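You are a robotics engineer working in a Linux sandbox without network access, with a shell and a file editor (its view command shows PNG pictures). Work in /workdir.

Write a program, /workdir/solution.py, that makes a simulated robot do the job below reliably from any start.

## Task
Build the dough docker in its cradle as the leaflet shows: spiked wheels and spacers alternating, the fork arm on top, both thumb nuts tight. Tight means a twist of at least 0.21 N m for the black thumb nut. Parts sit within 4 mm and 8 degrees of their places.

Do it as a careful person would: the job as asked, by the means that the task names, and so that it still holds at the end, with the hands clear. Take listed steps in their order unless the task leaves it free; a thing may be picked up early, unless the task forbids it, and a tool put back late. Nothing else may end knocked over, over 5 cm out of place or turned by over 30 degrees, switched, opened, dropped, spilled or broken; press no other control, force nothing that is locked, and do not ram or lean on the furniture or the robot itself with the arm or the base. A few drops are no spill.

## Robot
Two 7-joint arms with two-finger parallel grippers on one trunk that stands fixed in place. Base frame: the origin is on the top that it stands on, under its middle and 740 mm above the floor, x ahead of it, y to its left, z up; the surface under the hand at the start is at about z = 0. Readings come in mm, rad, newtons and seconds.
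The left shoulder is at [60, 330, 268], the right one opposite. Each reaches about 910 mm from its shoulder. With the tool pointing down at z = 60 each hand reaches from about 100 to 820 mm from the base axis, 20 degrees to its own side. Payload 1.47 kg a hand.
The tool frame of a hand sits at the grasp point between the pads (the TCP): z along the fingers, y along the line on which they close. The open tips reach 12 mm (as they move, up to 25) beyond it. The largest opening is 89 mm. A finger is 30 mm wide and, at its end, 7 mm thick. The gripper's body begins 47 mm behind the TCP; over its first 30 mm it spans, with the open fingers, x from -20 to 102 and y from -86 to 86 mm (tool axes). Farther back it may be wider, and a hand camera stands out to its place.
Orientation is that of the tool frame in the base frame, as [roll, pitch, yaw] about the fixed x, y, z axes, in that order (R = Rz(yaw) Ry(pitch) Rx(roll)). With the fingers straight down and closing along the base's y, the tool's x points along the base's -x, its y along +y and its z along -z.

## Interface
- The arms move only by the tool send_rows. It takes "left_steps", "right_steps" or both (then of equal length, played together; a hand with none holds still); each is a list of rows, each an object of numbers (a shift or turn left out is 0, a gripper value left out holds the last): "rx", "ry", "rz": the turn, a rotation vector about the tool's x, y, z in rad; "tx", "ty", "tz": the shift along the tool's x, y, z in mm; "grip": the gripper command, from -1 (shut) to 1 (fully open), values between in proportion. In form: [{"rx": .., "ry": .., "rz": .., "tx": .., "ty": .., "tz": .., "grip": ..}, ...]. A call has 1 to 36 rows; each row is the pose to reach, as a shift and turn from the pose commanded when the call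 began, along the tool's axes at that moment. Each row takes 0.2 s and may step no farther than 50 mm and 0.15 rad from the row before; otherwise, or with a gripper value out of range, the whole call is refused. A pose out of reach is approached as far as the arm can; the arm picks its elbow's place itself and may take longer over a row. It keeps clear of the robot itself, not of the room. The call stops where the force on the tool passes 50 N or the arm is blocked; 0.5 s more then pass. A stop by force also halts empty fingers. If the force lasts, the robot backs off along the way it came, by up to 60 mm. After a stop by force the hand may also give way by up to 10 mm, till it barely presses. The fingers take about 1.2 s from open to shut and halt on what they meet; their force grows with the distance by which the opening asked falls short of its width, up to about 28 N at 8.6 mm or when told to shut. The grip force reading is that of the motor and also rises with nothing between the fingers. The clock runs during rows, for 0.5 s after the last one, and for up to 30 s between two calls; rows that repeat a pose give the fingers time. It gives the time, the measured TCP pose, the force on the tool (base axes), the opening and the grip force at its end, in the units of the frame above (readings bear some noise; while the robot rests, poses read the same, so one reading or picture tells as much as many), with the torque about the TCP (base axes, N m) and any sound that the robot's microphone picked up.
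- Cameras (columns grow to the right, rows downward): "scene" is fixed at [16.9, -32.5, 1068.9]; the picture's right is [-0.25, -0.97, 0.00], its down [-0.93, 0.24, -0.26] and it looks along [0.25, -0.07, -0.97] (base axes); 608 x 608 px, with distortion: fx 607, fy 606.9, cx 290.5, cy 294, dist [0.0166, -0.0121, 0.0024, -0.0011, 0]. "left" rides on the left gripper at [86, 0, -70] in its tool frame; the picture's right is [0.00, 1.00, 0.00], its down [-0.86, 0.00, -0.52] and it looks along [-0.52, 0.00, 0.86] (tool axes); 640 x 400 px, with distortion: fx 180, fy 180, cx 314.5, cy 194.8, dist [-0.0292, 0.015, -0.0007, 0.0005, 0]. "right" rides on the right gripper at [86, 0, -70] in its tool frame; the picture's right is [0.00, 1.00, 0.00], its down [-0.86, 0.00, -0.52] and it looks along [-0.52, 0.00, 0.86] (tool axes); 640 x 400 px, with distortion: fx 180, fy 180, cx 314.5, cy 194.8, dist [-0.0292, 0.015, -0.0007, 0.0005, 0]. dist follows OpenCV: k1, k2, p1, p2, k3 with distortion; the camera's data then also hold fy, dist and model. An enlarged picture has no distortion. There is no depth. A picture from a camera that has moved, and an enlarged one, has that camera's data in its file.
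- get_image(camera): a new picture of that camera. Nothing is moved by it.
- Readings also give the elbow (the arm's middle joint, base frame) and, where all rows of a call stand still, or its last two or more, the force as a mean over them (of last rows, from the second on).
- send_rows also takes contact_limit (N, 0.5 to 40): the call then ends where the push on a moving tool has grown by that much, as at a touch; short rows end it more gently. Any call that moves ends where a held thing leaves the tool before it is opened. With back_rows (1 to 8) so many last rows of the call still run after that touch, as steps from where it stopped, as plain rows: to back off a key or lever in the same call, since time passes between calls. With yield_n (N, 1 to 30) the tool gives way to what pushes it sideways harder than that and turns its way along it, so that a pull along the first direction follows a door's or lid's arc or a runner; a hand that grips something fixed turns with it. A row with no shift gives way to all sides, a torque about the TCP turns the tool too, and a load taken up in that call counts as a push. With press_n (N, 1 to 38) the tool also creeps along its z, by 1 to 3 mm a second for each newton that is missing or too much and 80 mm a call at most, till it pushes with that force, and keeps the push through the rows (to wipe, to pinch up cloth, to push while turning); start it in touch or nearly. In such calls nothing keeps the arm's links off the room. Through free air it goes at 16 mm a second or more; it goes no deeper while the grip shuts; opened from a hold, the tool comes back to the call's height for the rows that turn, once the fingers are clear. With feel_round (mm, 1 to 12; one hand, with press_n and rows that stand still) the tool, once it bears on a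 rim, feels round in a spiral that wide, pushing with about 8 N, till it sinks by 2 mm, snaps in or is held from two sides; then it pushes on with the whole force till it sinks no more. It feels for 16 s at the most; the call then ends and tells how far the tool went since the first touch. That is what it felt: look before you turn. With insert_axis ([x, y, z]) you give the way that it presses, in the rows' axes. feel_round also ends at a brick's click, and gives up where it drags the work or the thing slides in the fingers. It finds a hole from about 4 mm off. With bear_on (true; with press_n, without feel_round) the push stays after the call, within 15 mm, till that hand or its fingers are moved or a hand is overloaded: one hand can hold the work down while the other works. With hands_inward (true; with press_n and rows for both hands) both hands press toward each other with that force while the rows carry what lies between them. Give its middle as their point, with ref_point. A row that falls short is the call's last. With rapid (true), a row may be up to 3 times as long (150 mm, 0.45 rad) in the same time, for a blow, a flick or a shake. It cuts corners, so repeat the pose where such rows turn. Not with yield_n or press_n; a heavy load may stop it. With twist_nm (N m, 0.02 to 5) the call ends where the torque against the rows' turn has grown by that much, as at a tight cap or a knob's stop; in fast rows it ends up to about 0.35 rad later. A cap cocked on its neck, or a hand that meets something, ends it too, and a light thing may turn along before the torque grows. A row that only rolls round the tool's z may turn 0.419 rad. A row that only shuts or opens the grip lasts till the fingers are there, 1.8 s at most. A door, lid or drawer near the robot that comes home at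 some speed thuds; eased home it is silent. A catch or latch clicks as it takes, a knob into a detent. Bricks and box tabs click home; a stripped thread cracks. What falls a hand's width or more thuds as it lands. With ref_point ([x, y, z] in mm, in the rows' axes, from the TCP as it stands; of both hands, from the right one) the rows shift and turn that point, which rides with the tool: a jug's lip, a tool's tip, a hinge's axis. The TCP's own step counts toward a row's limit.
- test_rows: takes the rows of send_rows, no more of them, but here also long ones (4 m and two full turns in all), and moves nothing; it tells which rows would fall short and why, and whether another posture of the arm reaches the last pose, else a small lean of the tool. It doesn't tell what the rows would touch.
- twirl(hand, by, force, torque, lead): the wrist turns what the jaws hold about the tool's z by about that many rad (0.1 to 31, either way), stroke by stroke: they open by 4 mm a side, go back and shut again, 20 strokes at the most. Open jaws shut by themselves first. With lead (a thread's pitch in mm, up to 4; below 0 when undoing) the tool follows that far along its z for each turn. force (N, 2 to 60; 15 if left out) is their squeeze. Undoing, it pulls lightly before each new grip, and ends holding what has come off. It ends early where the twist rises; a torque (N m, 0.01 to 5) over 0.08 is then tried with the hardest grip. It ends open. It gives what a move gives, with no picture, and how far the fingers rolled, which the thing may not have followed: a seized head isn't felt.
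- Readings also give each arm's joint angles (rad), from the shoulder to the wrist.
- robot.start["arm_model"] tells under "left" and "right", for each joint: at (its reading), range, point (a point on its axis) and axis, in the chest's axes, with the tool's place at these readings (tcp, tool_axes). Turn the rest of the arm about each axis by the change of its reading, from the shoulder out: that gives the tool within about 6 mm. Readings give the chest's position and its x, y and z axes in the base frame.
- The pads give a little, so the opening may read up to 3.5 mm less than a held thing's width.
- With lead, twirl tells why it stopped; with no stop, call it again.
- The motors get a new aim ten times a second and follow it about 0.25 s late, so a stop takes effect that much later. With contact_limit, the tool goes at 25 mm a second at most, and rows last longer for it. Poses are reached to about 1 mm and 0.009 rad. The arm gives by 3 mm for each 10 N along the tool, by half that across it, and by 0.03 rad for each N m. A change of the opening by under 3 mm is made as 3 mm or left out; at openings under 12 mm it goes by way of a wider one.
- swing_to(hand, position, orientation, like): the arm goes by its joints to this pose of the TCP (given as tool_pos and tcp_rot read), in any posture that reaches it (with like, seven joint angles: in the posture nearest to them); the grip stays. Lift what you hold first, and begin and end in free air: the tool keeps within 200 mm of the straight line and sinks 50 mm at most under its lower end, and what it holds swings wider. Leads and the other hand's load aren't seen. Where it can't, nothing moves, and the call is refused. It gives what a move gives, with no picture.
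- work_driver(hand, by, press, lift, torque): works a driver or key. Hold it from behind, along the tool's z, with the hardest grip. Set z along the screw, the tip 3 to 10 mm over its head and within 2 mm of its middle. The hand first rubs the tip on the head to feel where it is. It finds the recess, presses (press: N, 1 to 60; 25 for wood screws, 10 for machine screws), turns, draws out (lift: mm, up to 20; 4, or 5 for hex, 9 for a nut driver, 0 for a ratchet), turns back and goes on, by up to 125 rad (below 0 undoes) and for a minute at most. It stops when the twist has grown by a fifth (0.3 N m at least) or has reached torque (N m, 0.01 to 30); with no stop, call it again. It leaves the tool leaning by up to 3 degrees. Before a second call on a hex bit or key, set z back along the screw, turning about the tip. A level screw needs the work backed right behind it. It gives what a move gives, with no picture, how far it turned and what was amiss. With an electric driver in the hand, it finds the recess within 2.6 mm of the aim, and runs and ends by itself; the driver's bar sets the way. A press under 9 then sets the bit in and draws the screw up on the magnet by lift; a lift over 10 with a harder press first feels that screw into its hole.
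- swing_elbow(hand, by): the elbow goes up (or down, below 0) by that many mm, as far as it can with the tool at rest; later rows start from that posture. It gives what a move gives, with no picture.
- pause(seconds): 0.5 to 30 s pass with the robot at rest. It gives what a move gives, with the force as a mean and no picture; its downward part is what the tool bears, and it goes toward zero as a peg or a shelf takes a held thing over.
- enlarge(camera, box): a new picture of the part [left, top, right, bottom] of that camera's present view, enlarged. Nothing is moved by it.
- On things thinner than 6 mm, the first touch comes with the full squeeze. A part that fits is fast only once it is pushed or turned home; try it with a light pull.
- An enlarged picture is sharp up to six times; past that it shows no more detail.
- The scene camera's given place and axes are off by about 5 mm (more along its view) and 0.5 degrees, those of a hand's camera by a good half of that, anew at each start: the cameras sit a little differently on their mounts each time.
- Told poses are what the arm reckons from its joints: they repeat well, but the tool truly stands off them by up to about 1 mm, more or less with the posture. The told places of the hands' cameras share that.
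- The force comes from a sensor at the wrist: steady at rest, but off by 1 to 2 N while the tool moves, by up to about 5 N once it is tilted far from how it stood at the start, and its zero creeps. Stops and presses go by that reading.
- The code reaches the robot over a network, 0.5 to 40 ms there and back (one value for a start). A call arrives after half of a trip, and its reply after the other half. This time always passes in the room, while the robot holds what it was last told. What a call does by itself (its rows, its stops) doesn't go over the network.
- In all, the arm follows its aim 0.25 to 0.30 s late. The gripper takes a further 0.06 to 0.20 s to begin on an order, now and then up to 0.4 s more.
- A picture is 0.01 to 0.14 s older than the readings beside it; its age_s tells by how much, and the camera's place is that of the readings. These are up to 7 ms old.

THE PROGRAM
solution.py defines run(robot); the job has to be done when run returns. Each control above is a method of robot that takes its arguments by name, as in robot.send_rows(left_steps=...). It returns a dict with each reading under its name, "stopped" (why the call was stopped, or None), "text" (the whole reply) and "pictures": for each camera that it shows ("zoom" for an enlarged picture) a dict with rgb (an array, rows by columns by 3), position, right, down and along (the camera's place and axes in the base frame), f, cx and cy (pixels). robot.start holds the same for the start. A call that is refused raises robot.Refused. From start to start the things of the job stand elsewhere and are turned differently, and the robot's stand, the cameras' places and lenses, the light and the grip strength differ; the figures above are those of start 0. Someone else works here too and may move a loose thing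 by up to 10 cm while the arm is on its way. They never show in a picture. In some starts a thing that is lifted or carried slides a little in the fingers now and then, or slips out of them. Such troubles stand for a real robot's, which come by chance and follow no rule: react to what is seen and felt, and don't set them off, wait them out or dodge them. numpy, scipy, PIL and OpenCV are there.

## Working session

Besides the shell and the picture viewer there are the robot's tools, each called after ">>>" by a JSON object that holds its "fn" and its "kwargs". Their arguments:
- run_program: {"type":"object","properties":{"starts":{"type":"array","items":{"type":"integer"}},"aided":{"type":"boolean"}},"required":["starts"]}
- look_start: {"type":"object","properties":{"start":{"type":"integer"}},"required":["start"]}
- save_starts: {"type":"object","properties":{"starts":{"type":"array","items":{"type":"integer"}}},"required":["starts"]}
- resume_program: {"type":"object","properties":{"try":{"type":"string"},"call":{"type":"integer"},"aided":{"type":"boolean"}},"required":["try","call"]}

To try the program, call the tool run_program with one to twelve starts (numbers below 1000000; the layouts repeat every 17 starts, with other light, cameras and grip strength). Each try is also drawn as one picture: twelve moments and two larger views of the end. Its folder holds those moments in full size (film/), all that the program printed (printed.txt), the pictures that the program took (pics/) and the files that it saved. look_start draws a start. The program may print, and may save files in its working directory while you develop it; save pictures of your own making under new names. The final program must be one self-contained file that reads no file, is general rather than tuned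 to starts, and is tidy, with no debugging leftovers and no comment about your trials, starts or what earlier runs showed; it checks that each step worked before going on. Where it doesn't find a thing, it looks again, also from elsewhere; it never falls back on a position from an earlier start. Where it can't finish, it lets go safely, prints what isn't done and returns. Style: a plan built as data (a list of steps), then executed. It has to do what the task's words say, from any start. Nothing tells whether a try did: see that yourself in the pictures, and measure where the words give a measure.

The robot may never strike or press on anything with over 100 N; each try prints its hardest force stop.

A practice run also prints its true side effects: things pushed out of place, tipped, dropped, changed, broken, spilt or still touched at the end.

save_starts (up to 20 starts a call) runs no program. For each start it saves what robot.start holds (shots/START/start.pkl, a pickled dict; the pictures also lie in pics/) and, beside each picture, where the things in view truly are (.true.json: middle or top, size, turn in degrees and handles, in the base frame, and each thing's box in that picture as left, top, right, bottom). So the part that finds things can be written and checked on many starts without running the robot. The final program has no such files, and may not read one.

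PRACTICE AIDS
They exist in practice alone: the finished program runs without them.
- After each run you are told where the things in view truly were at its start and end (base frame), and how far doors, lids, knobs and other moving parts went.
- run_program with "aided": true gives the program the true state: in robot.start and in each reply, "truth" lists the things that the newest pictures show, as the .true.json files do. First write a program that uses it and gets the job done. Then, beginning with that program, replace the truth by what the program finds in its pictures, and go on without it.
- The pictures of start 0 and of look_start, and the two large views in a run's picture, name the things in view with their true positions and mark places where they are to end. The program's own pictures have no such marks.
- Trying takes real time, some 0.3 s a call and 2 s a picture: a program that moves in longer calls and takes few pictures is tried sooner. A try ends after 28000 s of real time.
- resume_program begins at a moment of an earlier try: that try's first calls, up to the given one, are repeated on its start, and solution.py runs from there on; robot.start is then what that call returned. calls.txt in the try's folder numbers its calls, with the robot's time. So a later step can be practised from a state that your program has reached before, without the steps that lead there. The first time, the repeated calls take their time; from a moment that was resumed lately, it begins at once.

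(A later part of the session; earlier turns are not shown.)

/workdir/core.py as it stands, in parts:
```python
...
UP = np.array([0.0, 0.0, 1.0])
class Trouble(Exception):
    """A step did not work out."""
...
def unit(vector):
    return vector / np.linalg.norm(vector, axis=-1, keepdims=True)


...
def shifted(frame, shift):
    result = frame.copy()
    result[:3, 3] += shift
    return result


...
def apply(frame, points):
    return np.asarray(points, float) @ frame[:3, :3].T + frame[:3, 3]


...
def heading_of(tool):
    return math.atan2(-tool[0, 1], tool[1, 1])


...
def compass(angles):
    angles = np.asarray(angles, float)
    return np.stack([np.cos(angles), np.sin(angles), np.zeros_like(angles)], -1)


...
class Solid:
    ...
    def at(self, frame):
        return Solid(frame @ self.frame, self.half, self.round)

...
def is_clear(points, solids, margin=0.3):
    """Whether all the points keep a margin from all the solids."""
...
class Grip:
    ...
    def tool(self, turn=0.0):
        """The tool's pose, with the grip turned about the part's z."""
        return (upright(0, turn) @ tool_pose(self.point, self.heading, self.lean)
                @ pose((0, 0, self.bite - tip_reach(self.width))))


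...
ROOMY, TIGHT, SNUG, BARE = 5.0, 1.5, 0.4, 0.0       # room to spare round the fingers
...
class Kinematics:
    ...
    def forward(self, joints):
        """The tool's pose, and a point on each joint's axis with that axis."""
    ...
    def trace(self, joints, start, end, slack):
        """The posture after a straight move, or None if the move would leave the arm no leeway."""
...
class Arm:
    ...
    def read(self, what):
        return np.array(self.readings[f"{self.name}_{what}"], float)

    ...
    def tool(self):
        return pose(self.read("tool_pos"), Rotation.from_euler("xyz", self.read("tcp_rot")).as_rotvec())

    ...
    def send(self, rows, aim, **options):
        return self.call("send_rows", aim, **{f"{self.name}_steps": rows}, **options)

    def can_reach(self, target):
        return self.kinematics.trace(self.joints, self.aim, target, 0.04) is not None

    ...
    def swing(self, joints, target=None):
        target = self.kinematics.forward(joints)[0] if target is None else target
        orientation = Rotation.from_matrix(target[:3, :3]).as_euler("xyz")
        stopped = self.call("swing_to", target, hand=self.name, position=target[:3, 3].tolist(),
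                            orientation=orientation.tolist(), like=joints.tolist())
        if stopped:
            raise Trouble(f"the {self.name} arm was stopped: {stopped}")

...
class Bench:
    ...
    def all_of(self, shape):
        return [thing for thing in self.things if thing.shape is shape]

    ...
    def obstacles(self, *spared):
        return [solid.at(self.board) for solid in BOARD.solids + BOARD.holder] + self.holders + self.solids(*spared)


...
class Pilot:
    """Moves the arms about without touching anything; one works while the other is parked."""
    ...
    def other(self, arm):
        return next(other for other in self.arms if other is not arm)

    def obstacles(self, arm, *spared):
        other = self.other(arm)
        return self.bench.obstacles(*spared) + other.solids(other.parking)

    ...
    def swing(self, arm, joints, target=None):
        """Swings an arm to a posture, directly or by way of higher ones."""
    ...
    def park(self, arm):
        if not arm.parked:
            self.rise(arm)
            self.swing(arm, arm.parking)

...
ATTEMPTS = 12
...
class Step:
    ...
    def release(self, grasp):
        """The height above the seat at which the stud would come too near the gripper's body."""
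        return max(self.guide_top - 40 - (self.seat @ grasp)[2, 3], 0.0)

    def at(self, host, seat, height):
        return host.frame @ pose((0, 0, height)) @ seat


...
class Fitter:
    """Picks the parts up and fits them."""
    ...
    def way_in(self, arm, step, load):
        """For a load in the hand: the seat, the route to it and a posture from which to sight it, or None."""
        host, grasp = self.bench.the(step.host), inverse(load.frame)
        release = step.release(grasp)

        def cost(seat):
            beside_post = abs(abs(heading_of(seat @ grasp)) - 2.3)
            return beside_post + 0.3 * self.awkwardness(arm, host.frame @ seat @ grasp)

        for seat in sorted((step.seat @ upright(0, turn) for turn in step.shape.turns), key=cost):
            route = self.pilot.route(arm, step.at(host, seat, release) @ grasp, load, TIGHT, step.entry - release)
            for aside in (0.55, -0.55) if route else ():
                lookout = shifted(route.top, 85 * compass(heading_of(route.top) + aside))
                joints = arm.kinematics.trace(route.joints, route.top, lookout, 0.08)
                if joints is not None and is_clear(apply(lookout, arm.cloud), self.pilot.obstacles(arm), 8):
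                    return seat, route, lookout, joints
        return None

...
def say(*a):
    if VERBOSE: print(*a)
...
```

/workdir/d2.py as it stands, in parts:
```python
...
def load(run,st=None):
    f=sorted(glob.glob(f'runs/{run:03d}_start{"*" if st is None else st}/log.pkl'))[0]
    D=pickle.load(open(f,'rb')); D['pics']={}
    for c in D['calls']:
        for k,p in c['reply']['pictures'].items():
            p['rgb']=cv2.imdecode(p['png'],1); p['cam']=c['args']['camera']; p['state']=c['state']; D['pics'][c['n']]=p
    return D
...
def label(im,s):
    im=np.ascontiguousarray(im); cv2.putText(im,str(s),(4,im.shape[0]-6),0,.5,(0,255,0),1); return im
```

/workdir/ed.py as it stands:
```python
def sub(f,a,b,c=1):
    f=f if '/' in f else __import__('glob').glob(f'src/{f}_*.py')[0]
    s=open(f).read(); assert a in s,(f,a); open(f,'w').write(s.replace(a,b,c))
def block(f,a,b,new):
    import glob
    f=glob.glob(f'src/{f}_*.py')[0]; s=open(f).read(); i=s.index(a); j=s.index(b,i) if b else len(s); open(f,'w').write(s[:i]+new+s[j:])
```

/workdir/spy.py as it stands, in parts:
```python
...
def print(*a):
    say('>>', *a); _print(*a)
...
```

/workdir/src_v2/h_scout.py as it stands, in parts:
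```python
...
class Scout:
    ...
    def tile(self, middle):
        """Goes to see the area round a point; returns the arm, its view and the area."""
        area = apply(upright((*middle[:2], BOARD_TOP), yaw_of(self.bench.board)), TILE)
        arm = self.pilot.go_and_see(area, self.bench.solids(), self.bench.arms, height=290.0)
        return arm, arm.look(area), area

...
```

```bash
cd /workdir && for f in runs/*/trace.txt; do if grep -q "left the tool" $f; then echo "== $f"; grep -v "enlarge\|test_rows" $f | grep -B7 "left the tool" | grep "^#\|PICK" | cut -c1-150 | tail -6; fi; done; echo; grep -c "^PICK" runs/0{19,2?,3?}_*/trace.txt | awk -F: '{s+=$2} END {print s}'; grep -h "^PICK" runs/*/trace.txt | awk '{print $3}' | sort | uniq -c
```

```text
== runs/022_start23/trace.txt
#559 1219s send_ r {'contact_limit': 7.0} [173.2, 100.3, 67.6] F [1.0, 0.3, 0.0] M [-0.05, 0.18, -0.02] w 42.4 0.1
#560 1222s send_ r {'contact_limit': 5.0} [173.2, 100.5, 43.2] F [1.3, 0.5, 0.1] M [-0.07, 0.22, -0.02] w 42.4 0.0
#561 1223s send_ r  [173.2, 100.3, 43.2] F [1.4, 0.4, 0.3] M [-0.07, 0.22, -0.02] w 29.6 26.7
#562 1225s send_ r {'contact_limit': 7.0} [173.0, 100.5, 68.2] F [1.2, 0.7, -0.1] M [-0.11, 0.2, -0.01] w 29.6 27.3
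#563 1227s send_ r  [173.7, 100.3, 252.6] F [1.2, 0.5, 0.0] M [-0.08, 0.21, -0.02] w 29.6 26.8
#564 1228s swing r  [223.0, 65.1, 259.3] F [-0.1, 1.2, 0.0] M [-0.12, 0.09, 0.0] w 0.0 20.4 heard: thud stopped (right hand): the held thing left the 
== runs/032_start56/trace.txt
#123 332s send_ r {'contact_limit': 5.0} [419.7, -479.6, 106.2] F [0.5, -0.5, 0.3] M [0.04, 0.06, 0.05] w 39.6 0.0
#124 334s send_ r  [419.9, -479.7, 106.3] F [0.7, -0.4, 0.6] M [0.03, 0.0, -0.01] w 26.6 28.0
#125 335s send_ r {'contact_limit': 7.0} [420.2, -480.1, 130.7] F [0.5, -0.2, -4.1] M [-0.04, 0.05, 0.06] w 26.6 27.9
#126 337s send_ r  [419.2, -479.4, 257.4] F [0.5, -0.1, -4.1] M [-0.05, 0.05, 0.05] w 26.6 28.3
#127 344s swing r  [263.4, -75.6, 257.7] F [0.1, 0.1, -3.8] M [0.09, 0.02, -0.01] w 26.6 27.7
#129 346s send_ r  [320.8, -139.6, 258.1] F [-0.3, 0.3, 0.4] M [0.0, -0.05, 0.02] w 0.0 8.8 heard: thud stopped in row 4 (right hand): the held thing 
== runs/032_start63/trace.txt
#255 576s send_ r {'contact_limit': 7.0} [308.8, -540.7, 65.8] F [0.2, 0.7, 0.4] M [-0.11, 0.02, 0.0] w 36.9 0.1
#256 578s send_ r {'contact_limit': 5.0} [309.2, -541.0, 41.0] F [0.0, 0.5, 0.4] M [-0.08, 0.01, -0.01] w 36.9 0.0
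#257 580s send_ r  [309.1, -541.0, 40.9] F [0.0, 0.6, 0.4] M [-0.08, 0.02, -0.01] w 24.8 27.7
#258 581s send_ r {'contact_limit': 7.0} [308.8, -541.6, 66.2] F [0.1, 0.7, 0.2] M [-0.09, 0.02, 0.0] w 24.8 28.1
#259 583s send_ r  [308.9, -540.9, 253.7] F [0.2, 0.6, 0.5] M [-0.1, 0.04, -0.01] w 24.8 27.7
#260 585s swing r  [327.4, -524.9, 265.4] F [0.6, 2.6, 0.0] M [-0.3, 0.07, -0.02] w 0.0 23.0 heard: thud stopped (right hand): the held thing left the
== runs/032_start64/trace.txt
#535 1111s send_ r {'contact_limit': 7.0} [243.8, 154.5, 67.5] F [0.0, 0.2, -0.3] M [-0.03, -0.02, -0.01] w 42.2 0.0
#537 1113s send_ r {'contact_limit': 5.0} [244.6, 154.1, 43.0] F [0.2, 0.1, -0.4] M [-0.01, 0.02, -0.02] w 42.2 0.1
#538 1115s send_ r  [244.6, 154.2, 43.0] F [0.2, 0.1, -0.3] M [-0.01, 0.03, -0.02] w 30.1 28.2
#540 1116s send_ r {'contact_limit': 7.0} [244.4, 154.3, 67.5] F [0.1, 0.1, -0.5] M [0.0, 0.01, -0.02] w 30.1 28.1
#542 1118s send_ r  [244.2, 154.2, 252.5] F [0.0, 0.2, -0.5] M [-0.02, 0.01, -0.02] w 30.1 27.5
#543 1121s swing r  [413.3, -103.0, 268.3] F [4.7, -7.0, 0.1] M [0.63, 0.44, -0.04] w 0.0 20.8 heard: thud stopped (right hand): the held thing left t

516
     21 fork
     30 frame
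    214 spacer
    171 spiked
     80 thumb
```

```bash
cd /workdir && cat > drop.py <<'EOF'

# ======== dev fixture: lets go of the load in mid-carry
_DROP = dict(left=0, rng=None)
_travel, _insert, _accomplish = Pilot.travel, Fitter.insert, Fitter.accomplish
def _dropping_travel(self, arm, joints, target, way_out=UP):
    if not (arm.load and _DROP.pop('now', 0)):
        return _travel(self, arm, joints, target, way_out)
    rng = _DROP['rng']; u = float(np.clip(rng.uniform(-0.15, 1.15), 0, 1)); self.park(self.other(arm))
    with contextlib.suppress(NoWay):
        if u > 0.02: self.swing(arm, arm.joints + u * (joints - arm.joints))
    way = arm.kinematics.forward(arm.joints + 0.02 * (joints - arm.joints))[0][:3, 3] - arm.tool[:3, 3]
    way = unit(way * (1, 1, 0) + 1e-6) if u < 1 else compass(heading_of(arm.tool) + math.pi)
    speed = rng.uniform(3, 28)
    if not arm.can_reach(shifted(arm.aim, way * speed * 4)): speed = 0
    step = (way * speed) @ arm.aim[:3, :3]; shape = arm.load.shape; arm.load = None
    say('DROP', shape.name, 'u %.2f speed %.0f' % (u, speed * 5), arm.tool[:3, 3])
    arm.send([dict(tx=step[0] * k, ty=step[1] * k, tz=step[2] * k, **({'grip': 1.0} if k > 1 else {})) for k in (1, 2, 3, 4)], None)
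    arm.send([{'grip': -1.0}], None)
    raise Trouble(f"the {shape.name} slipped out of the fingers (dev)")
def _dropping_insert(self, arm, step):
    if _DROP['left'] > 0:
        _DROP['left'] -= 1; _DROP['now'] = 1
    try: return _insert(self, arm, step)
    finally: _DROP.pop('now', 0)
def _dropping_accomplish(self, step):
    if _DROP['rng'] is None:
        _DROP['rng'] = np.random.default_rng(int(self.bench.arms[0].lens['rgb'].astype(np.int64).sum()) + SEED)
    _DROP['left'] = DROPS.get(step.shape.name, 0)
    return _accomplish(self, step)
Pilot.travel, Fitter.insert, Fitter.accomplish = _dropping_travel, _dropping_insert, _dropping_accomplish
EOF
(cat drop.py; cat <<'EOF'
SEED = 0; DROPS = {'frame': 1}; ATTEMPTS = 4
_plan = make_plan
def make_plan(): return _plan()[:1]
EOF
) > e9.py; python3 build.py e9.py; cat build.py
```

```text
import sys,glob,re
src=''.join(open(f).read() for f in sorted(glob.glob('src/*.py')))
open('core.py','w').write(src+'\ndef say(*a):\n    if VERBOSE: print(*a)\nVERBOSE=True\n')
args=sys.argv[1:]
if args==['final']:
    src=''.join(l for l in src.splitlines(True) if not re.match(r'\s*say\(',l))
else:
    src+=''.join('\n'+open(a).read() for a in args)+open('spy.py').read()
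open('solution.py','w').write(src.rstrip()+'\n')
```

>>> {"fn": "run_program", "kwargs": {"starts": [2,3,4,5,8,9,12,13,14,31]}}

```text
start 2: the program ran to its end; ended at 407 s after 176 calls; force stops 0; side effects: none; picture: runs/034_start2/film.png
truly, at the start (base frame, mm): docker cradle middle [338.0, -102.0, 56.0], turned -113.0 degrees; docker frame middle [470.0, -365.0, 95.0], turned -90.0 degrees; spiked wheel middle [455.0, 120.0, 31.0], turned -90.0 degrees; spacer middle [488.0, -24.0, 19.0], turned 39.0 degrees; spiked wheel middle [455.0, 208.0, 31.0], turned -90.0 degrees; spacer middle [347.0, -434.0, 19.0], turned 180.0 degrees; spiked wheel middle [455.0, 296.0, 31.0], turned -90.0 degrees; spacer middle [325.0, -323.0, 19.0], turned -31.0 degrees; spiked wheel middle [365.0, 120.0, 31.0], turned -90.0 degrees; spacer middle [222.0, -339.0, 19.0], turned 160.0 degrees; spiked wheel middle [365.0, 208.0, 31.0], turned -90.0 degrees; spacer middle [247.0, -456.0, 19.0], turned -166.0 degrees; spiked wheel middle [365.0, 296.0, 31.0], turned -90.0 degrees; spacer middle [276.0, -290.0, 19.0], turned 78.0 degrees; spiked wheel middle [275.0, 120.0, 31.0], turned -90.0 degrees; fork arm middle [411.0, -360.0, 29.0], turned -90.0 degrees
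truly, at the end (base frame, mm): docker cradle middle [338.0, -102.0, 56.0], turned -113.0 degrees; docker frame middle [330.0, -120.0, 100.0], turned -113.0 degrees; spiked wheel middle [455.0, 120.0, 31.0], turned -90.0 degrees; spacer middle [488.0, -24.0, 19.0], turned 39.0 degrees; spiked wheel middle [455.0, 208.0, 31.0], turned -90.0 degrees; spacer middle [347.0, -434.0, 19.0], turned 180.0 degrees; spiked wheel middle [455.0, 296.0, 31.0], turned -90.0 degrees; spacer middle [325.0, -323.0, 19.0], turned -31.0 degrees; spiked wheel middle [365.0, 120.0, 31.0], turned -90.0 degrees; spacer middle [222.0, -339.0, 19.0], turned 160.0 degrees; spiked wheel middle [365.0, 208.0, 31.0], turned -90.0 degrees; spacer middle [247.0, -456.0, 19.0], turned -166.0 degrees; spiked wheel middle [365.0, 296.0, 31.0], turned -90.0 degrees; spacer middle [276.0, -290.0, 19.0], turned 78.0 degrees; spiked wheel middle [275.0, 120.0, 31.0], turned -90.0 degrees; fork arm middle [411.0, -360.0, 29.0], turned -90.0 degrees
Trouble with the frame in the cradle: the frame slipped out of the fingers (dev).
The dough docker is built.

start 3: the program ran to its end; ended at 530 s after 190 calls; force stops 0; side effects: none; picture: runs/034_start3/film.png
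truly, at the start (base frame, mm): docker cradle middle [342.0, -207.0, 56.0], turned 45.0 degrees; docker frame middle [470.0, -515.0, 95.0], turned -90.0 degrees; spiked wheel middle [455.0, -30.0, 31.0], turned -90.0 degrees; spacer middle [504.0, -341.0, 19.0], turned -174.0 degrees; spiked wheel middle [455.0, 58.0, 31.0], turned -90.0 degrees; spacer middle [350.0, -482.0, 19.0], turned -90.0 degrees; spiked wheel middle [455.0, 146.0, 31.0], turned -90.0 degrees; spacer middle [352.0, -621.0, 19.0], turned 113.0 degrees; spiked wheel middle [365.0, -30.0, 31.0], turned -90.0 degrees; spacer middle [221.0, -454.0, 19.0], turned 148.0 degrees; spiked wheel middle [365.0, 58.0, 31.0], turned -90.0 degrees; spacer middle [221.0, -596.0, 19.0], turned 103.0 degrees; spiked wheel middle [365.0, 146.0, 31.0], turned -90.0 degrees; spacer middle [275.0, -435.0, 19.0], turned -165.0 degrees; spiked wheel middle [275.0, -30.0, 31.0], turned -90.0 degrees; fork arm middle [411.0, -510.0, 29.0], turned -90.0 degrees
truly, at the end (base frame, mm): docker cradle middle [342.0, -207.0, 56.0], turned 45.0 degrees; docker frame middle [317.0, -306.0, 36.0], turned 85.0 degrees; spiked wheel middle [455.0, -30.0, 31.0], turned -90.0 degrees; spacer middle [504.0, -341.0, 19.0], turned -174.0 degrees; spiked wheel middle [455.0, 58.0, 31.0], turned -90.0 degrees; spacer middle [350.0, -482.0, 19.0], turned -90.0 degrees; spiked wheel middle [455.0, 146.0, 31.0], turned -90.0 degrees; spacer middle [352.0, -621.0, 19.0], turned 113.0 degrees; spiked wheel middle [365.0, -30.0, 31.0], turned -90.0 degrees; spacer middle [221.0, -454.0, 19.0], turned 148.0 degrees; spiked wheel middle [365.0, 58.0, 31.0], turned -90.0 degrees; spacer middle [221.0, -596.0, 19.0], turned 103.0 degrees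; spiked wheel middle [365.0, 146.0, 31.0], turned -90.0 degrees; spacer middle [275.0, -435.0, 19.0], turned -165.0 degrees; spiked wheel middle [275.0, -30.0, 31.0], turned -90.0 degrees; fork arm middle [411.0, -510.0, 29.0], turned -90.0 degrees
Trouble with the frame in the cradle: the frame slipped out of the fingers (dev).
Trouble with the frame in the cradle: neither hand can reach the frame's place.
Trouble with the frame in the cradle: neither hand can reach the frame's place.
Trouble with the frame in the cradle: neither hand can reach the frame's place.
Not done: frame in the cradle.

start 4: the program ran to its end; ended at 655 s after 217 calls; force stops 0; side effects: none; picture: runs/034_start4/film.png
truly, at the start (base frame, mm): docker cradle middle [340.0, -153.0, 56.0], turned -54.0 degrees; docker frame middle [420.0, -465.0, 95.0], turned -90.0 degrees; spiked wheel middle [405.0, 20.0, 31.0], turned -90.0 degrees; spacer middle [284.0, -371.0, 19.0], turned -112.0 degrees; spiked wheel middle [405.0, 108.0, 31.0], turned -90.0 degrees; spacer middle [303.0, -574.0, 19.0], turned 8.0 degrees; spiked wheel middle [405.0, 196.0, 31.0], turned -90.0 degrees; spacer middle [300.0, -494.0, 19.0], turned -90.0 degrees; spiked wheel middle [315.0, 20.0, 31.0], turned -90.0 degrees; spacer middle [196.0, -406.0, 19.0], turned -137.0 degrees; spiked wheel middle [315.0, 108.0, 31.0], turned -90.0 degrees; spacer middle [156.0, -528.0, 19.0], turned -121.0 degrees; spiked wheel middle [315.0, 196.0, 31.0], turned -90.0 degrees; spacer middle [229.0, -547.0, 19.0], turned 8.0 degrees; spiked wheel middle [225.0, 20.0, 31.0], turned -90.0 degrees; fork arm middle [361.0, -460.0, 29.0], turned -90.0 degrees
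truly, at the end (base frame, mm): docker cradle middle [340.0, -154.0, 56.0], turned -54.0 degrees; docker frame middle [485.0, -136.0, 19.0], turned -60.0 degrees; spiked wheel middle [405.0, 20.0, 31.0], turned -90.0 degrees; spacer middle [284.0, -371.0, 19.0], turned -112.0 degrees; spiked wheel middle [405.0, 108.0, 31.0], turned -90.0 degrees; spacer middle [303.0, -574.0, 19.0], turned 8.0 degrees; spiked wheel middle [405.0, 196.0, 31.0], turned -90.0 degrees; spacer middle [300.0, -494.0, 19.0], turned -90.0 degrees; spiked wheel middle [315.0, 20.0, 31.0], turned -90.0 degrees; spacer middle [196.0, -406.0, 19.0], turned -137.0 degrees; spiked wheel middle [315.0, 108.0, 31.0], turned -90.0 degrees; spacer middle [156.0, -528.0, 19.0], turned -121.0 degrees; spiked wheel middle [315.0, 196.0, 31.0], turned -90.0 degrees; spacer middle [229.0, -547.0, 19.0], turned 8.0 degrees; spiked wheel middle [225.0, 20.0, 31.0], turned -90.0 degrees; fork arm middle [361.0, -460.0, 29.0], turned -90.0 degrees
Trouble with the frame in the cradle: the frame slipped out of the fingers (dev).
Trouble with the frame in the cradle: neither hand can get hold of the frame.
Trouble with the frame in the cradle: neither hand can get hold of the frame.
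Trouble with the frame in the cradle: neither hand can get hold of the frame.
Not done: frame in the cradle.

start 5: the program ran to its end; ended at 444 s after 189 calls; force stops 0; side effects: none; picture: runs/034_start5/film.png
truly, at the start (base frame, mm): docker cradle middle [327.0, -173.0, 56.0], turned 101.0 degrees; docker frame middle [420.0, -465.0, 95.0], turned -90.0 degrees; spiked wheel middle [405.0, 20.0, 31.0], turned -90.0 degrees; spacer middle [460.0, -301.0, 19.0], turned -34.0 degrees; spiked wheel middle [405.0, 108.0, 31.0], turned -90.0 degrees; spacer middle [300.0, -432.0, 19.0], turned -90.0 degrees; spiked wheel middle [405.0, 196.0, 31.0], turned -90.0 degrees; spacer middle [297.0, -534.0, 19.0], turned -170.0 degrees; spiked wheel middle [315.0, 20.0, 31.0], turned -90.0 degrees; spacer middle [230.0, -505.0, 19.0], turned 81.0 degrees; spiked wheel middle [315.0, 108.0, 31.0], turned -90.0 degrees; spacer middle [147.0, -434.0, 19.0], turned -122.0 degrees; spiked wheel middle [315.0, 196.0, 31.0], turned -90.0 degrees; spacer middle [234.0, -573.0, 19.0], turned -26.0 degrees; spiked wheel middle [225.0, 20.0, 31.0], turned -90.0 degrees; fork arm middle [361.0, -460.0, 29.0], turned -90.0 degrees
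truly, at the end (base frame, mm): docker cradle middle [327.0, -173.0, 56.0], turned 101.0 degrees; docker frame middle [324.0, -153.0, 100.0], turned 101.0 degrees; spiked wheel middle [405.0, 20.0, 31.0], turned -90.0 degrees; spacer middle [460.0, -301.0, 19.0], turned -34.0 degrees; spiked wheel middle [405.0, 108.0, 31.0], turned -90.0 degrees; spacer middle [300.0, -432.0, 19.0], turned -90.0 degrees; spiked wheel middle [405.0, 196.0, 31.0], turned -90.0 degrees; spacer middle [297.0, -534.0, 19.0], turned -170.0 degrees; spiked wheel middle [315.0, 20.0, 31.0], turned -90.0 degrees; spacer middle [230.0, -505.0, 19.0], turned 81.0 degrees; spiked wheel middle [315.0, 108.0, 31.0], turned -90.0 degrees; spacer middle [147.0, -434.0, 19.0], turned -122.0 degrees; spiked wheel middle [315.0, 196.0, 31.0], turned -90.0 degrees; spacer middle [234.0, -573.0, 19.0], turned -26.0 degrees; spiked wheel middle [225.0, 20.0, 31.0], turned -90.0 degrees; fork arm middle [361.0, -460.0, 29.0], turned -90.0 degrees
Trouble with the frame in the cradle: the frame slipped out of the fingers (dev).
The dough docker is built.

start 8: the program ran to its end; ended at 479 s after 191 calls; force stops 0; side effects: none; picture: runs/034_start8/film.png
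truly, at the start (base frame, mm): docker cradle middle [305.0, -185.0, 56.0], turned -90.0 degrees; docker frame middle [420.0, -465.0, 95.0], turned -90.0 degrees; spiked wheel middle [405.0, 20.0, 31.0], turned -90.0 degrees; spacer middle [411.0, -139.0, 19.0], turned 94.0 degrees; spiked wheel middle [405.0, 108.0, 31.0], turned -90.0 degrees; spacer middle [300.0, -432.0, 19.0], turned -90.0 degrees; spiked wheel middle [405.0, 196.0, 31.0], turned -90.0 degrees; spacer middle [300.0, -494.0, 19.0], turned -90.0 degrees; spiked wheel middle [315.0, 20.0, 31.0], turned -90.0 degrees; spacer middle [180.0, -544.0, 19.0], turned -135.0 degrees; spiked wheel middle [315.0, 108.0, 31.0], turned -90.0 degrees; spacer middle [157.0, -402.0, 19.0], turned -154.0 degrees; spiked wheel middle [315.0, 196.0, 31.0], turned -90.0 degrees; spacer middle [250.0, -587.0, 19.0], turned -178.0 degrees; spiked wheel middle [225.0, 20.0, 31.0], turned -90.0 degrees; fork arm middle [361.0, -460.0, 29.0], turned -90.0 degrees
truly, at the end (base frame, mm): docker cradle middle [305.0, -185.0, 56.0], turned -90.0 degrees; docker frame middle [352.0, -272.0, 82.0], turned -90.0 degrees; spiked wheel middle [405.0, 20.0, 31.0], turned -90.0 degrees; spacer middle [411.0, -139.0, 19.0], turned 94.0 degrees; spiked wheel middle [405.0, 108.0, 31.0], turned -90.0 degrees; spacer middle [300.0, -432.0, 19.0], turned -90.0 degrees; spiked wheel middle [405.0, 196.0, 31.0], turned -90.0 degrees; spacer middle [300.0, -494.0, 19.0], turned -90.0 degrees; spiked wheel middle [315.0, 20.0, 31.0], turned -90.0 degrees; spacer middle [180.0, -544.0, 19.0], turned -135.0 degrees; spiked wheel middle [315.0, 108.0, 31.0], turned -90.0 degrees; spacer middle [157.0, -402.0, 19.0], turned -154.0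 degrees; spiked wheel middle [315.0, 196.0, 31.0], turned -90.0 degrees; spacer middle [250.0, -587.0, 19.0], turned -178.0 degrees; spiked wheel middle [225.0, 20.0, 31.0], turned -90.0 degrees; fork arm middle [361.0, -460.0, 29.0], turned -90.0 degrees
Trouble with the frame in the cradle: the frame slipped out of the fingers (dev).
Trouble with the frame in the cradle: neither hand can reach the frame's place.
Trouble with the frame in the cradle: neither hand can reach the frame's place.
Trouble with the frame in the cradle: neither hand can reach the frame's place.
Not done: frame in the cradle.

start 9: the program ran to its end; ended at 656 s after 233 calls; force stops 0; side effects: none; picture: runs/034_start9/film.png
truly, at the start (base frame, mm): docker cradle middle [286.0, -9.0, 56.0], turned 2.0 degrees; docker frame middle [420.0, -365.0, 95.0], turned -90.0 degrees; spiked wheel middle [405.0, 120.0, 31.0], turned -90.0 degrees; spacer middle [423.0, -138.0, 19.0], turned 60.0 degrees; spiked wheel middle [405.0, 208.0, 31.0], turned -90.0 degrees; spacer middle [275.0, -348.0, 19.0], turned 163.0 degrees; spiked wheel middle [405.0, 296.0, 31.0], turned -90.0 degrees; spacer middle [293.0, -402.0, 19.0], turned -4.0 degrees; spiked wheel middle [315.0, 120.0, 31.0], turned -90.0 degrees; spacer middle [156.0, -285.0, 19.0], turned 139.0 degrees; spiked wheel middle [315.0, 208.0, 31.0], turned -90.0 degrees; spacer middle [195.0, -336.0, 19.0], turned -113.0 degrees; spiked wheel middle [315.0, 296.0, 31.0], turned -90.0 degrees; spacer middle [257.0, -473.0, 19.0], turned 4.0 degrees; spiked wheel middle [225.0, 120.0, 31.0], turned -90.0 degrees; fork arm middle [361.0, -360.0, 29.0], turned -90.0 degrees
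truly, at the end (base frame, mm): docker cradle middle [286.0, -9.0, 56.0], turned 2.0 degrees; docker frame middle [451.0, 89.0, 27.0], turned -62.0 degrees; spiked wheel middle [410.0, 117.0, 43.0], turned -32.0 degrees; spacer middle [423.0, -138.0, 19.0], turned 60.0 degrees; spiked wheel middle [404.0, 209.0, 31.0], turned -98.0 degrees; spacer middle [275.0, -348.0, 19.0], turned 163.0 degrees; spiked wheel middle [405.0, 296.0, 31.0], turned -90.0 degrees; spacer middle [293.0, -402.0, 19.0], turned -4.0 degrees; spiked wheel middle [302.0, 146.0, 26.0], turned -139.0 degrees; spacer middle [156.0, -285.0, 19.0], turned 139.0 degrees; spiked wheel middle [314.0, 210.0, 31.0], turned -92.0 degrees; spacer middle [195.0, -336.0, 19.0], turned -113.0 degrees; spiked wheel middle [315.0, 296.0, 31.0], turned -90.0 degrees; spacer middle [257.0, -473.0, 19.0], turned 4.0 degrees; spiked wheel middle [225.0, 120.0, 31.0], turned -90.0 degrees; fork arm middle [361.0, -360.0, 29.0], turned -90.0 degrees
Trouble with the frame in the cradle: the frame slipped out of the fingers (dev).
Trouble with the frame in the cradle: neither hand can get hold of the frame.
Trouble with the frame in the cradle: neither hand can get hold of the frame.
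Trouble with the frame in the cradle: neither hand can get hold of the frame.
Not done: frame in the cradle.

start 12: the program ran to its end; ended at 877 s after 292 calls; force stops 0; side effects: none; picture: runs/034_start12/film.png
truly, at the start (base frame, mm): docker cradle middle [324.0, -185.0, 56.0], turned 177.0 degrees; docker frame middle [420.0, -465.0, 95.0], turned -90.0 degrees; spiked wheel middle [405.0, 20.0, 31.0], turned -90.0 degrees; spacer middle [388.0, -314.0, 19.0], turned -99.0 degrees; spiked wheel middle [405.0, 108.0, 31.0], turned -90.0 degrees; spacer middle [289.0, -426.0, 19.0], turned 47.0 degrees; spiked wheel middle [405.0, 196.0, 31.0], turned -90.0 degrees; spacer middle [309.0, -541.0, 19.0], turned 11.0 degrees; spiked wheel middle [315.0, 20.0, 31.0], turned -90.0 degrees; spacer middle [193.0, -481.0, 19.0], turned -128.0 degrees; spiked wheel middle [315.0, 108.0, 31.0], turned -90.0 degrees; spacer middle [173.0, -379.0, 19.0], turned 54.0 degrees; spiked wheel middle [315.0, 196.0, 31.0], turned -90.0 degrees; spacer middle [214.0, -427.0, 19.0], turned -108.0 degrees; spiked wheel middle [225.0, 20.0, 31.0], turned -90.0 degrees; fork arm middle [361.0, -460.0, 29.0], turned -90.0 degrees
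truly, at the end (base frame, mm): docker cradle middle [324.0, -185.0, 56.0], turned 177.0 degrees; docker frame middle [183.0, -278.0, 29.0], turned -117.0 degrees; spiked wheel middle [405.0, 20.0, 31.0], turned -90.0 degrees; spacer middle [388.0, -314.0, 19.0], turned -99.0 degrees; spiked wheel middle [405.0, 108.0, 31.0], turned -90.0 degrees; spacer middle [289.0, -426.0, 19.0], turned 47.0 degrees; spiked wheel middle [405.0, 196.0, 31.0], turned -90.0 degrees; spacer middle [309.0, -541.0, 19.0], turned 11.0 degrees; spiked wheel middle [315.0, 20.0, 31.0], turned -90.0 degrees; spacer middle [193.0, -481.0, 19.0], turned -128.0 degrees; spiked wheel middle [315.0, 108.0, 31.0], turned -90.0 degrees; spacer middle [173.0, -379.0, 19.0], turned 54.0 degrees; spiked wheel middle [315.0, 196.0, 31.0], turned -90.0 degrees; spacer middle [214.0, -427.0, 19.0], turned -108.0 degrees; spiked wheel middle [225.0, 20.0, 31.0], turned -90.0 degrees; fork arm middle [361.0, -460.0, 29.0], turned -90.0 degrees
Trouble with the frame in the cradle: the frame slipped out of the fingers (dev).
Trouble with the frame in the cradle: neither hand can get hold of the frame.
Trouble with the frame in the cradle: neither hand can get hold of the frame.
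Trouble with the frame in the cradle: neither hand can get hold of the frame.
Not done: frame in the cradle.

start 13: the program ran to its end; ended at 501 s after 167 calls; force stops 0; side effects: docker frame is still touched; picture: runs/034_start13/film.png
truly, at the start (base frame, mm): docker cradle middle [296.0, -193.0, 56.0], turned 140.0 degrees; docker frame middle [420.0, -465.0, 95.0], turned -90.0 degrees; spiked wheel middle [405.0, 20.0, 31.0], turned -90.0 degrees; spacer middle [300.0, -370.0, 19.0], turned -90.0 degrees; spiked wheel middle [405.0, 108.0, 31.0], turned -90.0 degrees; spacer middle [289.0, -568.0, 19.0], turned 118.0 degrees; spiked wheel middle [405.0, 196.0, 31.0], turned -90.0 degrees; spacer middle [308.0, -428.0, 19.0], turned -148.0 degrees; spiked wheel middle [315.0, 20.0, 31.0], turned -90.0 degrees; spacer middle [171.0, -552.0, 19.0], turned -111.0 degrees; spiked wheel middle [315.0, 108.0, 31.0], turned -90.0 degrees; spacer middle [150.0, -478.0, 19.0], turned -130.0 degrees; spiked wheel middle [315.0, 196.0, 31.0], turned -90.0 degrees; spacer middle [193.0, -420.0, 19.0], turned -55.0 degrees; spiked wheel middle [225.0, 20.0, 31.0], turned -90.0 degrees; fork arm middle [361.0, -460.0, 29.0], turned -90.0 degrees
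truly, at the end (base frame, mm): docker cradle middle [297.0, -193.0, 56.0], turned 140.0 degrees; docker frame middle [124.0, -174.0, 47.0], turned 114.0 degrees; spiked wheel middle [405.0, 20.0, 31.0], turned -90.0 degrees; spacer middle [300.0, -370.0, 19.0], turned -90.0 degrees; spiked wheel middle [405.0, 108.0, 31.0], turned -90.0 degrees; spacer middle [289.0, -568.0, 19.0], turned 118.0 degrees; spiked wheel middle [405.0, 196.0, 31.0], turned -90.0 degrees; spacer middle [308.0, -428.0, 19.0], turned -149.0 degrees; spiked wheel middle [315.0, 20.0, 31.0], turned -90.0 degrees; spacer middle [171.0, -552.0, 19.0], turned -111.0 degrees; spiked wheel middle [315.0, 108.0, 31.0], turned -90.0 degrees; spacer middle [150.0, -478.0, 19.0], turned -130.0 degrees; spiked wheel middle [315.0, 196.0, 31.0], turned -90.0 degrees; spacer middle [193.0, -420.0, 19.0], turned -55.0 degrees; spiked wheel middle [225.0, 20.0, 31.0], turned -90.0 degrees; fork arm middle [361.0, -460.0, 29.0], turned -90.0 degrees
Trouble with the frame in the cradle: the frame slipped out of the fingers (dev).
Trouble with the frame in the cradle: neither hand can get hold of the frame.
Trouble with the frame in the cradle: neither hand can get hold of the frame.
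Trouble with the frame in the cradle: neither hand can get hold of the frame.
Not done: frame in the cradle.

start 14: the program ran to its end; ended at 482 s after 207 calls; force stops 0; side effects: none; picture: runs/034_start14/film.png
truly, at the start (base frame, mm): docker cradle middle [357.0, -89.0, 56.0], turned 116.0 degrees; docker frame middle [420.0, -365.0, 95.0], turned -90.0 degrees; spiked wheel middle [405.0, 120.0, 31.0], turned -90.0 degrees; spacer middle [300.0, -270.0, 19.0], turned -90.0 degrees; spiked wheel middle [405.0, 208.0, 31.0], turned -90.0 degrees; spacer middle [289.0, -438.0, 19.0], turned 79.0 degrees; spiked wheel middle [405.0, 296.0, 31.0], turned -90.0 degrees; spacer middle [300.0, -394.0, 19.0], turned -90.0 degrees; spiked wheel middle [315.0, 120.0, 31.0], turned -90.0 degrees; spacer middle [245.0, -451.0, 19.0], turned 146.0 degrees; spiked wheel middle [315.0, 208.0, 31.0], turned -90.0 degrees; spacer middle [186.0, -319.0, 19.0], turned -90.0 degrees; spiked wheel middle [315.0, 296.0, 31.0], turned -90.0 degrees; spacer middle [174.0, -261.0, 19.0], turned -132.0 degrees; spiked wheel middle [225.0, 120.0, 31.0], turned -90.0 degrees; fork arm middle [361.0, -360.0, 29.0], turned -90.0 degrees
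truly, at the end (base frame, mm): docker cradle middle [357.0, -89.0, 56.0], turned 116.0 degrees; docker frame middle [349.0, -71.0, 100.0], turned 116.0 degrees; spiked wheel middle [405.0, 120.0, 31.0], turned -90.0 degrees; spacer middle [300.0, -270.0, 19.0], turned -90.0 degrees; spiked wheel middle [405.0, 208.0, 31.0], turned -90.0 degrees; spacer middle [289.0, -438.0, 19.0], turned 79.0 degrees; spiked wheel middle [405.0, 296.0, 31.0], turned -90.0 degrees; spacer middle [300.0, -394.0, 19.0], turned -90.0 degrees; spiked wheel middle [315.0, 120.0, 31.0], turned -90.0 degrees; spacer middle [245.0, -451.0, 19.0], turned 146.0 degrees; spiked wheel middle [315.0, 208.0, 31.0], turned -90.0 degrees; spacer middle [186.0, -319.0, 19.0], turned -90.0 degrees; spiked wheel middle [315.0, 296.0, 31.0], turned -90.0 degrees; spacer middle [174.0, -261.0, 19.0], turned -132.0 degrees; spiked wheel middle [225.0, 120.0, 31.0], turned -90.0 degrees; fork arm middle [361.0, -360.0, 29.0], turned -90.0 degrees
Trouble with the frame in the cradle: the frame slipped out of the fingers (dev).
The dough docker is built.

start 31: the program ran to its end; ended at 603 s after 238 calls; force stops 0; side effects: none; picture: runs/034_start31/film.png
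truly, at the start (base frame, mm): docker cradle middle [357.0, -89.0, 56.0], turned 116.0 degrees; docker frame middle [420.0, -365.0, 95.0], turned -90.0 degrees; spiked wheel middle [405.0, 120.0, 31.0], turned -90.0 degrees; spacer middle [300.0, -270.0, 19.0], turned -90.0 degrees; spiked wheel middle [405.0, 208.0, 31.0], turned -90.0 degrees; spacer middle [289.0, -438.0, 19.0], turned 79.0 degrees; spiked wheel middle [405.0, 296.0, 31.0], turned -90.0 degrees; spacer middle [300.0, -394.0, 19.0], turned -90.0 degrees; spiked wheel middle [315.0, 120.0, 31.0], turned -90.0 degrees; spacer middle [245.0, -451.0, 19.0], turned 146.0 degrees; spiked wheel middle [315.0, 208.0, 31.0], turned -90.0 degrees; spacer middle [186.0, -319.0, 19.0], turned -90.0 degrees; spiked wheel middle [315.0, 296.0, 31.0], turned -90.0 degrees; spacer middle [174.0, -261.0, 19.0], turned -132.0 degrees; spiked wheel middle [225.0, 120.0, 31.0], turned -90.0 degrees; fork arm middle [361.0, -360.0, 29.0], turned -90.0 degrees
truly, at the end (base frame, mm): docker cradle middle [357.0, -89.0, 56.0], turned 116.0 degrees; docker frame middle [198.0, -28.0, 29.0], turned -176.0 degrees; spiked wheel middle [405.0, 120.0, 31.0], turned -90.0 degrees; spacer middle [300.0, -270.0, 19.0], turned -90.0 degrees; spiked wheel middle [405.0, 208.0, 31.0], turned -90.0 degrees; spacer middle [289.0, -438.0, 19.0], turned 79.0 degrees; spiked wheel middle [405.0, 296.0, 31.0], turned -90.0 degrees; spacer middle [300.0, -394.0, 19.0], turned -90.0 degrees; spiked wheel middle [315.0, 120.0, 31.0], turned -90.0 degrees; spacer middle [245.0, -451.0, 19.0], turned 146.0 degrees; spiked wheel middle [315.0, 208.0, 31.0], turned -90.0 degrees; spacer middle [186.0, -319.0, 19.0], turned -90.0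 degrees; spiked wheel middle [315.0, 296.0, 31.0], turned -90.0 degrees; spacer middle [174.0, -261.0, 19.0], turned -132.0 degrees; spiked wheel middle [225.0, 120.0, 31.0], turned -90.0 degrees; fork arm middle [361.0, -360.0, 29.0], turned -90.0 degrees
Trouble with the frame in the cradle: the frame slipped out of the fingers (dev).
Trouble with the frame in the cradle: the cradle is no longer where it was.
Trouble with the frame in the cradle: the cradle is no longer where it was.
Trouble with the frame in the cradle: the cradle is no longer where it was.
Not done: frame in the cradle.
```

```bash
cd /workdir && cat > t43.py <<'EOF'
from dims import *
import sys
run=int(sys.argv[1]); ims=[]
for st in map(int,sys.argv[2:]):
    L=open(f'runs/{run:03d}_start{st}/trace.txt').read().split('\n')
    k=next(i for i,l in enumerate(L) if l.startswith('DROP'))
    print(st,L[k]); ex=[i for i in range(k,len(L)) if L[i].startswith('EXAMINE frame')]
    for i in ex[:3]: print('   ',L[i])
    D=load(run,st)
    n=int(re.match(r'#(\d+)',L[ex[0]-1]).group(1)) if ex else max(D['pics'])
    im=(255*(D['pics'][n]['rgb']/255.)**.7).astype(np.uint8); s=min(390/im.shape[1],300/im.shape[0])
    ims.append(label(cv2.resize(im,None,fx=s,fy=s,interpolation=cv2.INTER_AREA),f'{st}:{n}'))
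tile(ims,'t43.png',4)
EOF
python3 t43.py 34 2 3 4 5 8 9 12 13 14 31
```

```text
2 DROP frame u 0.43 speed 122 [ 417.1 -292.   276.6]
    EXAMINE frame 0.88 [ 378.3  -252.55    8.65] yaw -97.7 tilt 29.7
3 DROP frame u 0.71 speed 113 [ 440.5 -193.1  361.8]
    EXAMINE frame 0.34 [ 392.59 -314.42   40.61] yaw 85.0 tilt 93.9
    EXAMINE frame 0.62 [ 393.07 -313.48   43.09] yaw 85.2 tilt 95.1
    EXAMINE frame 0.39 [ 392.63 -313.26   42.43] yaw 85.5 tilt 94.5
4 DROP frame u 0.91 speed 125 [ 445.8 -237.9  257.4]
    EXAMINE frame 0.58 [ 419.93 -176.36   27.87] yaw -59.5 tilt 96.5
    EXAMINE frame 0.63 [ 418.38 -174.59   24.49] yaw -59.6 tilt 94.0
    EXAMINE frame 0.52 [ 418.54 -175.1    25.83] yaw -59.2 tilt 95.1
5 DROP frame u 0.00 speed 38 [ 421.  -478.5  258.6]
    EXAMINE frame 0.76 [ 421.86 -456.29   17.39] yaw -87.8 tilt 0.2
8 DROP frame u 1.00 speed 95 [ 349.4 -291.   257.8]
    EXAMINE frame 0.36 [ 350.64 -228.68   17.36] yaw -89.7 tilt 33.9
    EXAMINE frame 0.72 [ 350.5  -228.98   17.25] yaw -89.7 tilt 33.9
9 DROP frame u 0.96 speed 101 [399.8  26.1 259.4]
    EXAMINE frame 0.55 [382.02  53.21  33.52] yaw -61.9 tilt 94.8
    EXAMINE frame 0.04 [ 488.32  -22.41 -141.16] yaw 120.9 tilt 8.4
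    EXAMINE frame 0.63 [382.94  52.04  29.9 ] yaw -61.8 tilt 92.0
12 DROP frame u 0.62 speed 92 [ 270.8 -266.2  291.2]
    EXAMINE frame 0.61 [ 251.99 -313.7    35.52] yaw -116.7 tilt 94.2
    EXAMINE frame 0.57 [ 252.17 -314.02   34.55] yaw -116.7 tilt 93.9
    EXAMINE frame 0.57 [ 252.18 -314.19   34.53] yaw -116.7 tilt 94.0
13 DROP frame u 1.00 speed 42 [ 187.  -157.9  257.6]
    EXAMINE frame 0.67 [ 191.95 -154.79   30.98] yaw 113.3 tilt 77.1
    EXAMINE frame 0.68 [ 193.75 -150.93   30.51] yaw 114.4 tilt 77.4
    EXAMINE frame 0.68 [ 194.09 -150.25   31.43] yaw 114.3 tilt 78.0
14 DROP frame u 0.00 speed 90 [ 419.7 -378.8  257.9]
    EXAMINE frame 0.36 [ 416.18 -341.69   17.2 ] yaw -90.9 tilt 0.2
    EXAMINE frame 0.68 [ 415.44 -341.6    18.41] yaw -90.9 tilt 0.1
31 DROP frame u 0.56 speed 100 [ 366.  -162.4  236.3]
    EXAMINE frame 0.25 [104.99 -40.5  -47.94] yaw 4.0 tilt 5.3
    EXAMINE frame 0.57 [ 203.88 -100.72   35.04] yaw -176.1 tilt 94.6
    EXAMINE frame 0.63 [ 203.99 -100.81   34.29] yaw -175.9 tilt 94.0
```

View /workdir/t43.png

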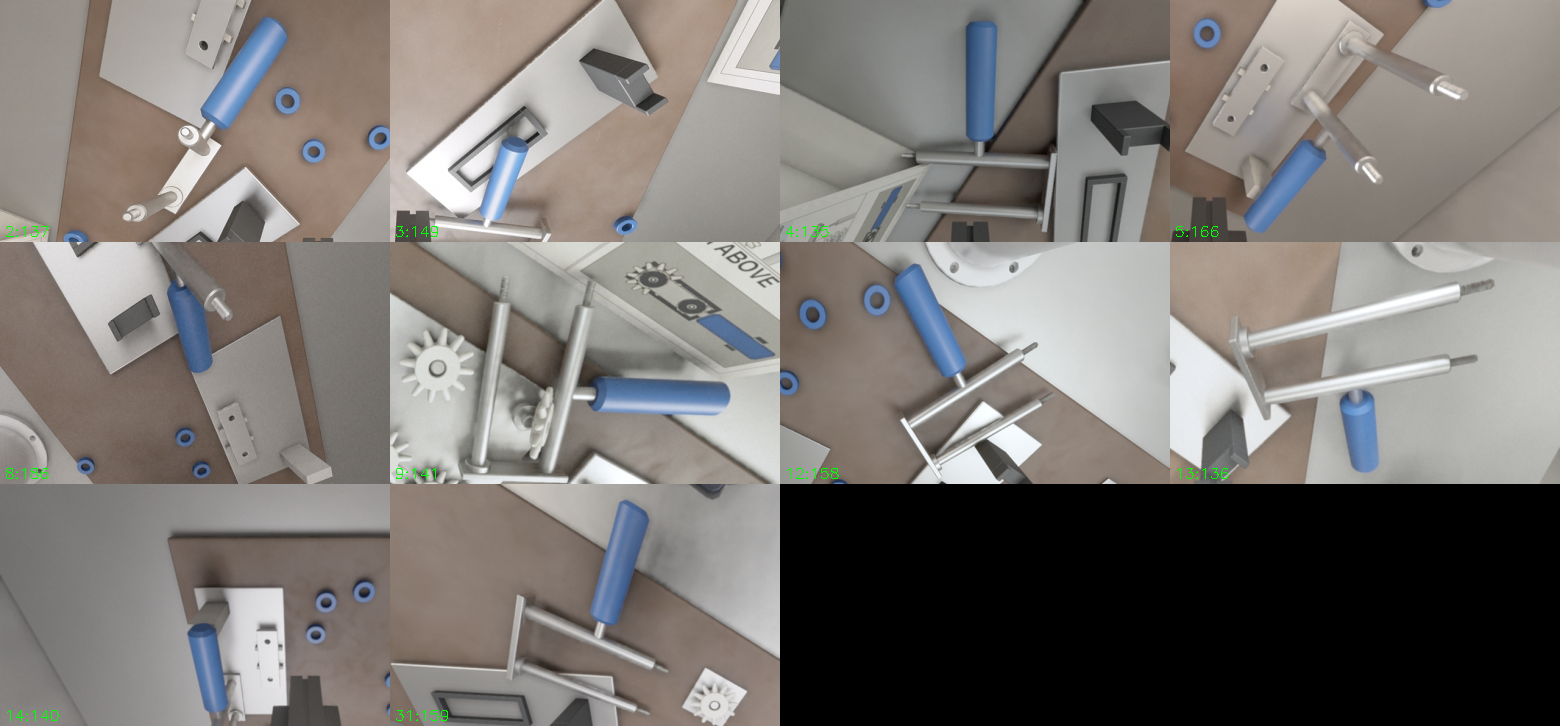

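```bash
cd /workdir && cat > e_tmp.py <<'EOF'
from ed import *
sub('i','''        release = step.release(grasp)

        def cost''','''        release, spared = step.release(grasp), self.bench.all_of(step.shape)

        def cost''')
sub('i','''            route = self.pilot.route(arm, step.at(host, seat, release) @ grasp, load, TIGHT, step.entry - release)
''','''            goal = step.at(host, seat, release) @ grasp
            route = self.pilot.route(arm, goal, load, TIGHT, step.entry - release, spared)
''')
sub('i','is_clear(apply(lookout, arm.cloud), self.pilot.obstacles(arm), 8)','is_clear(apply(lookout, arm.cloud), self.pilot.obstacles(arm, *spared), 8)')
EOF
python3 e_tmp.py; (cat drop.py; cat <<'EOF'
SEED = 0; DROPS = {'spiked wheel': 1, 'spacer': 1, 'fork arm': 1, 'thumb nut': 1}; ATTEMPTS = 6
EOF
) > e10.py; python3 build.py e10.py
```

```text
(no output)
```

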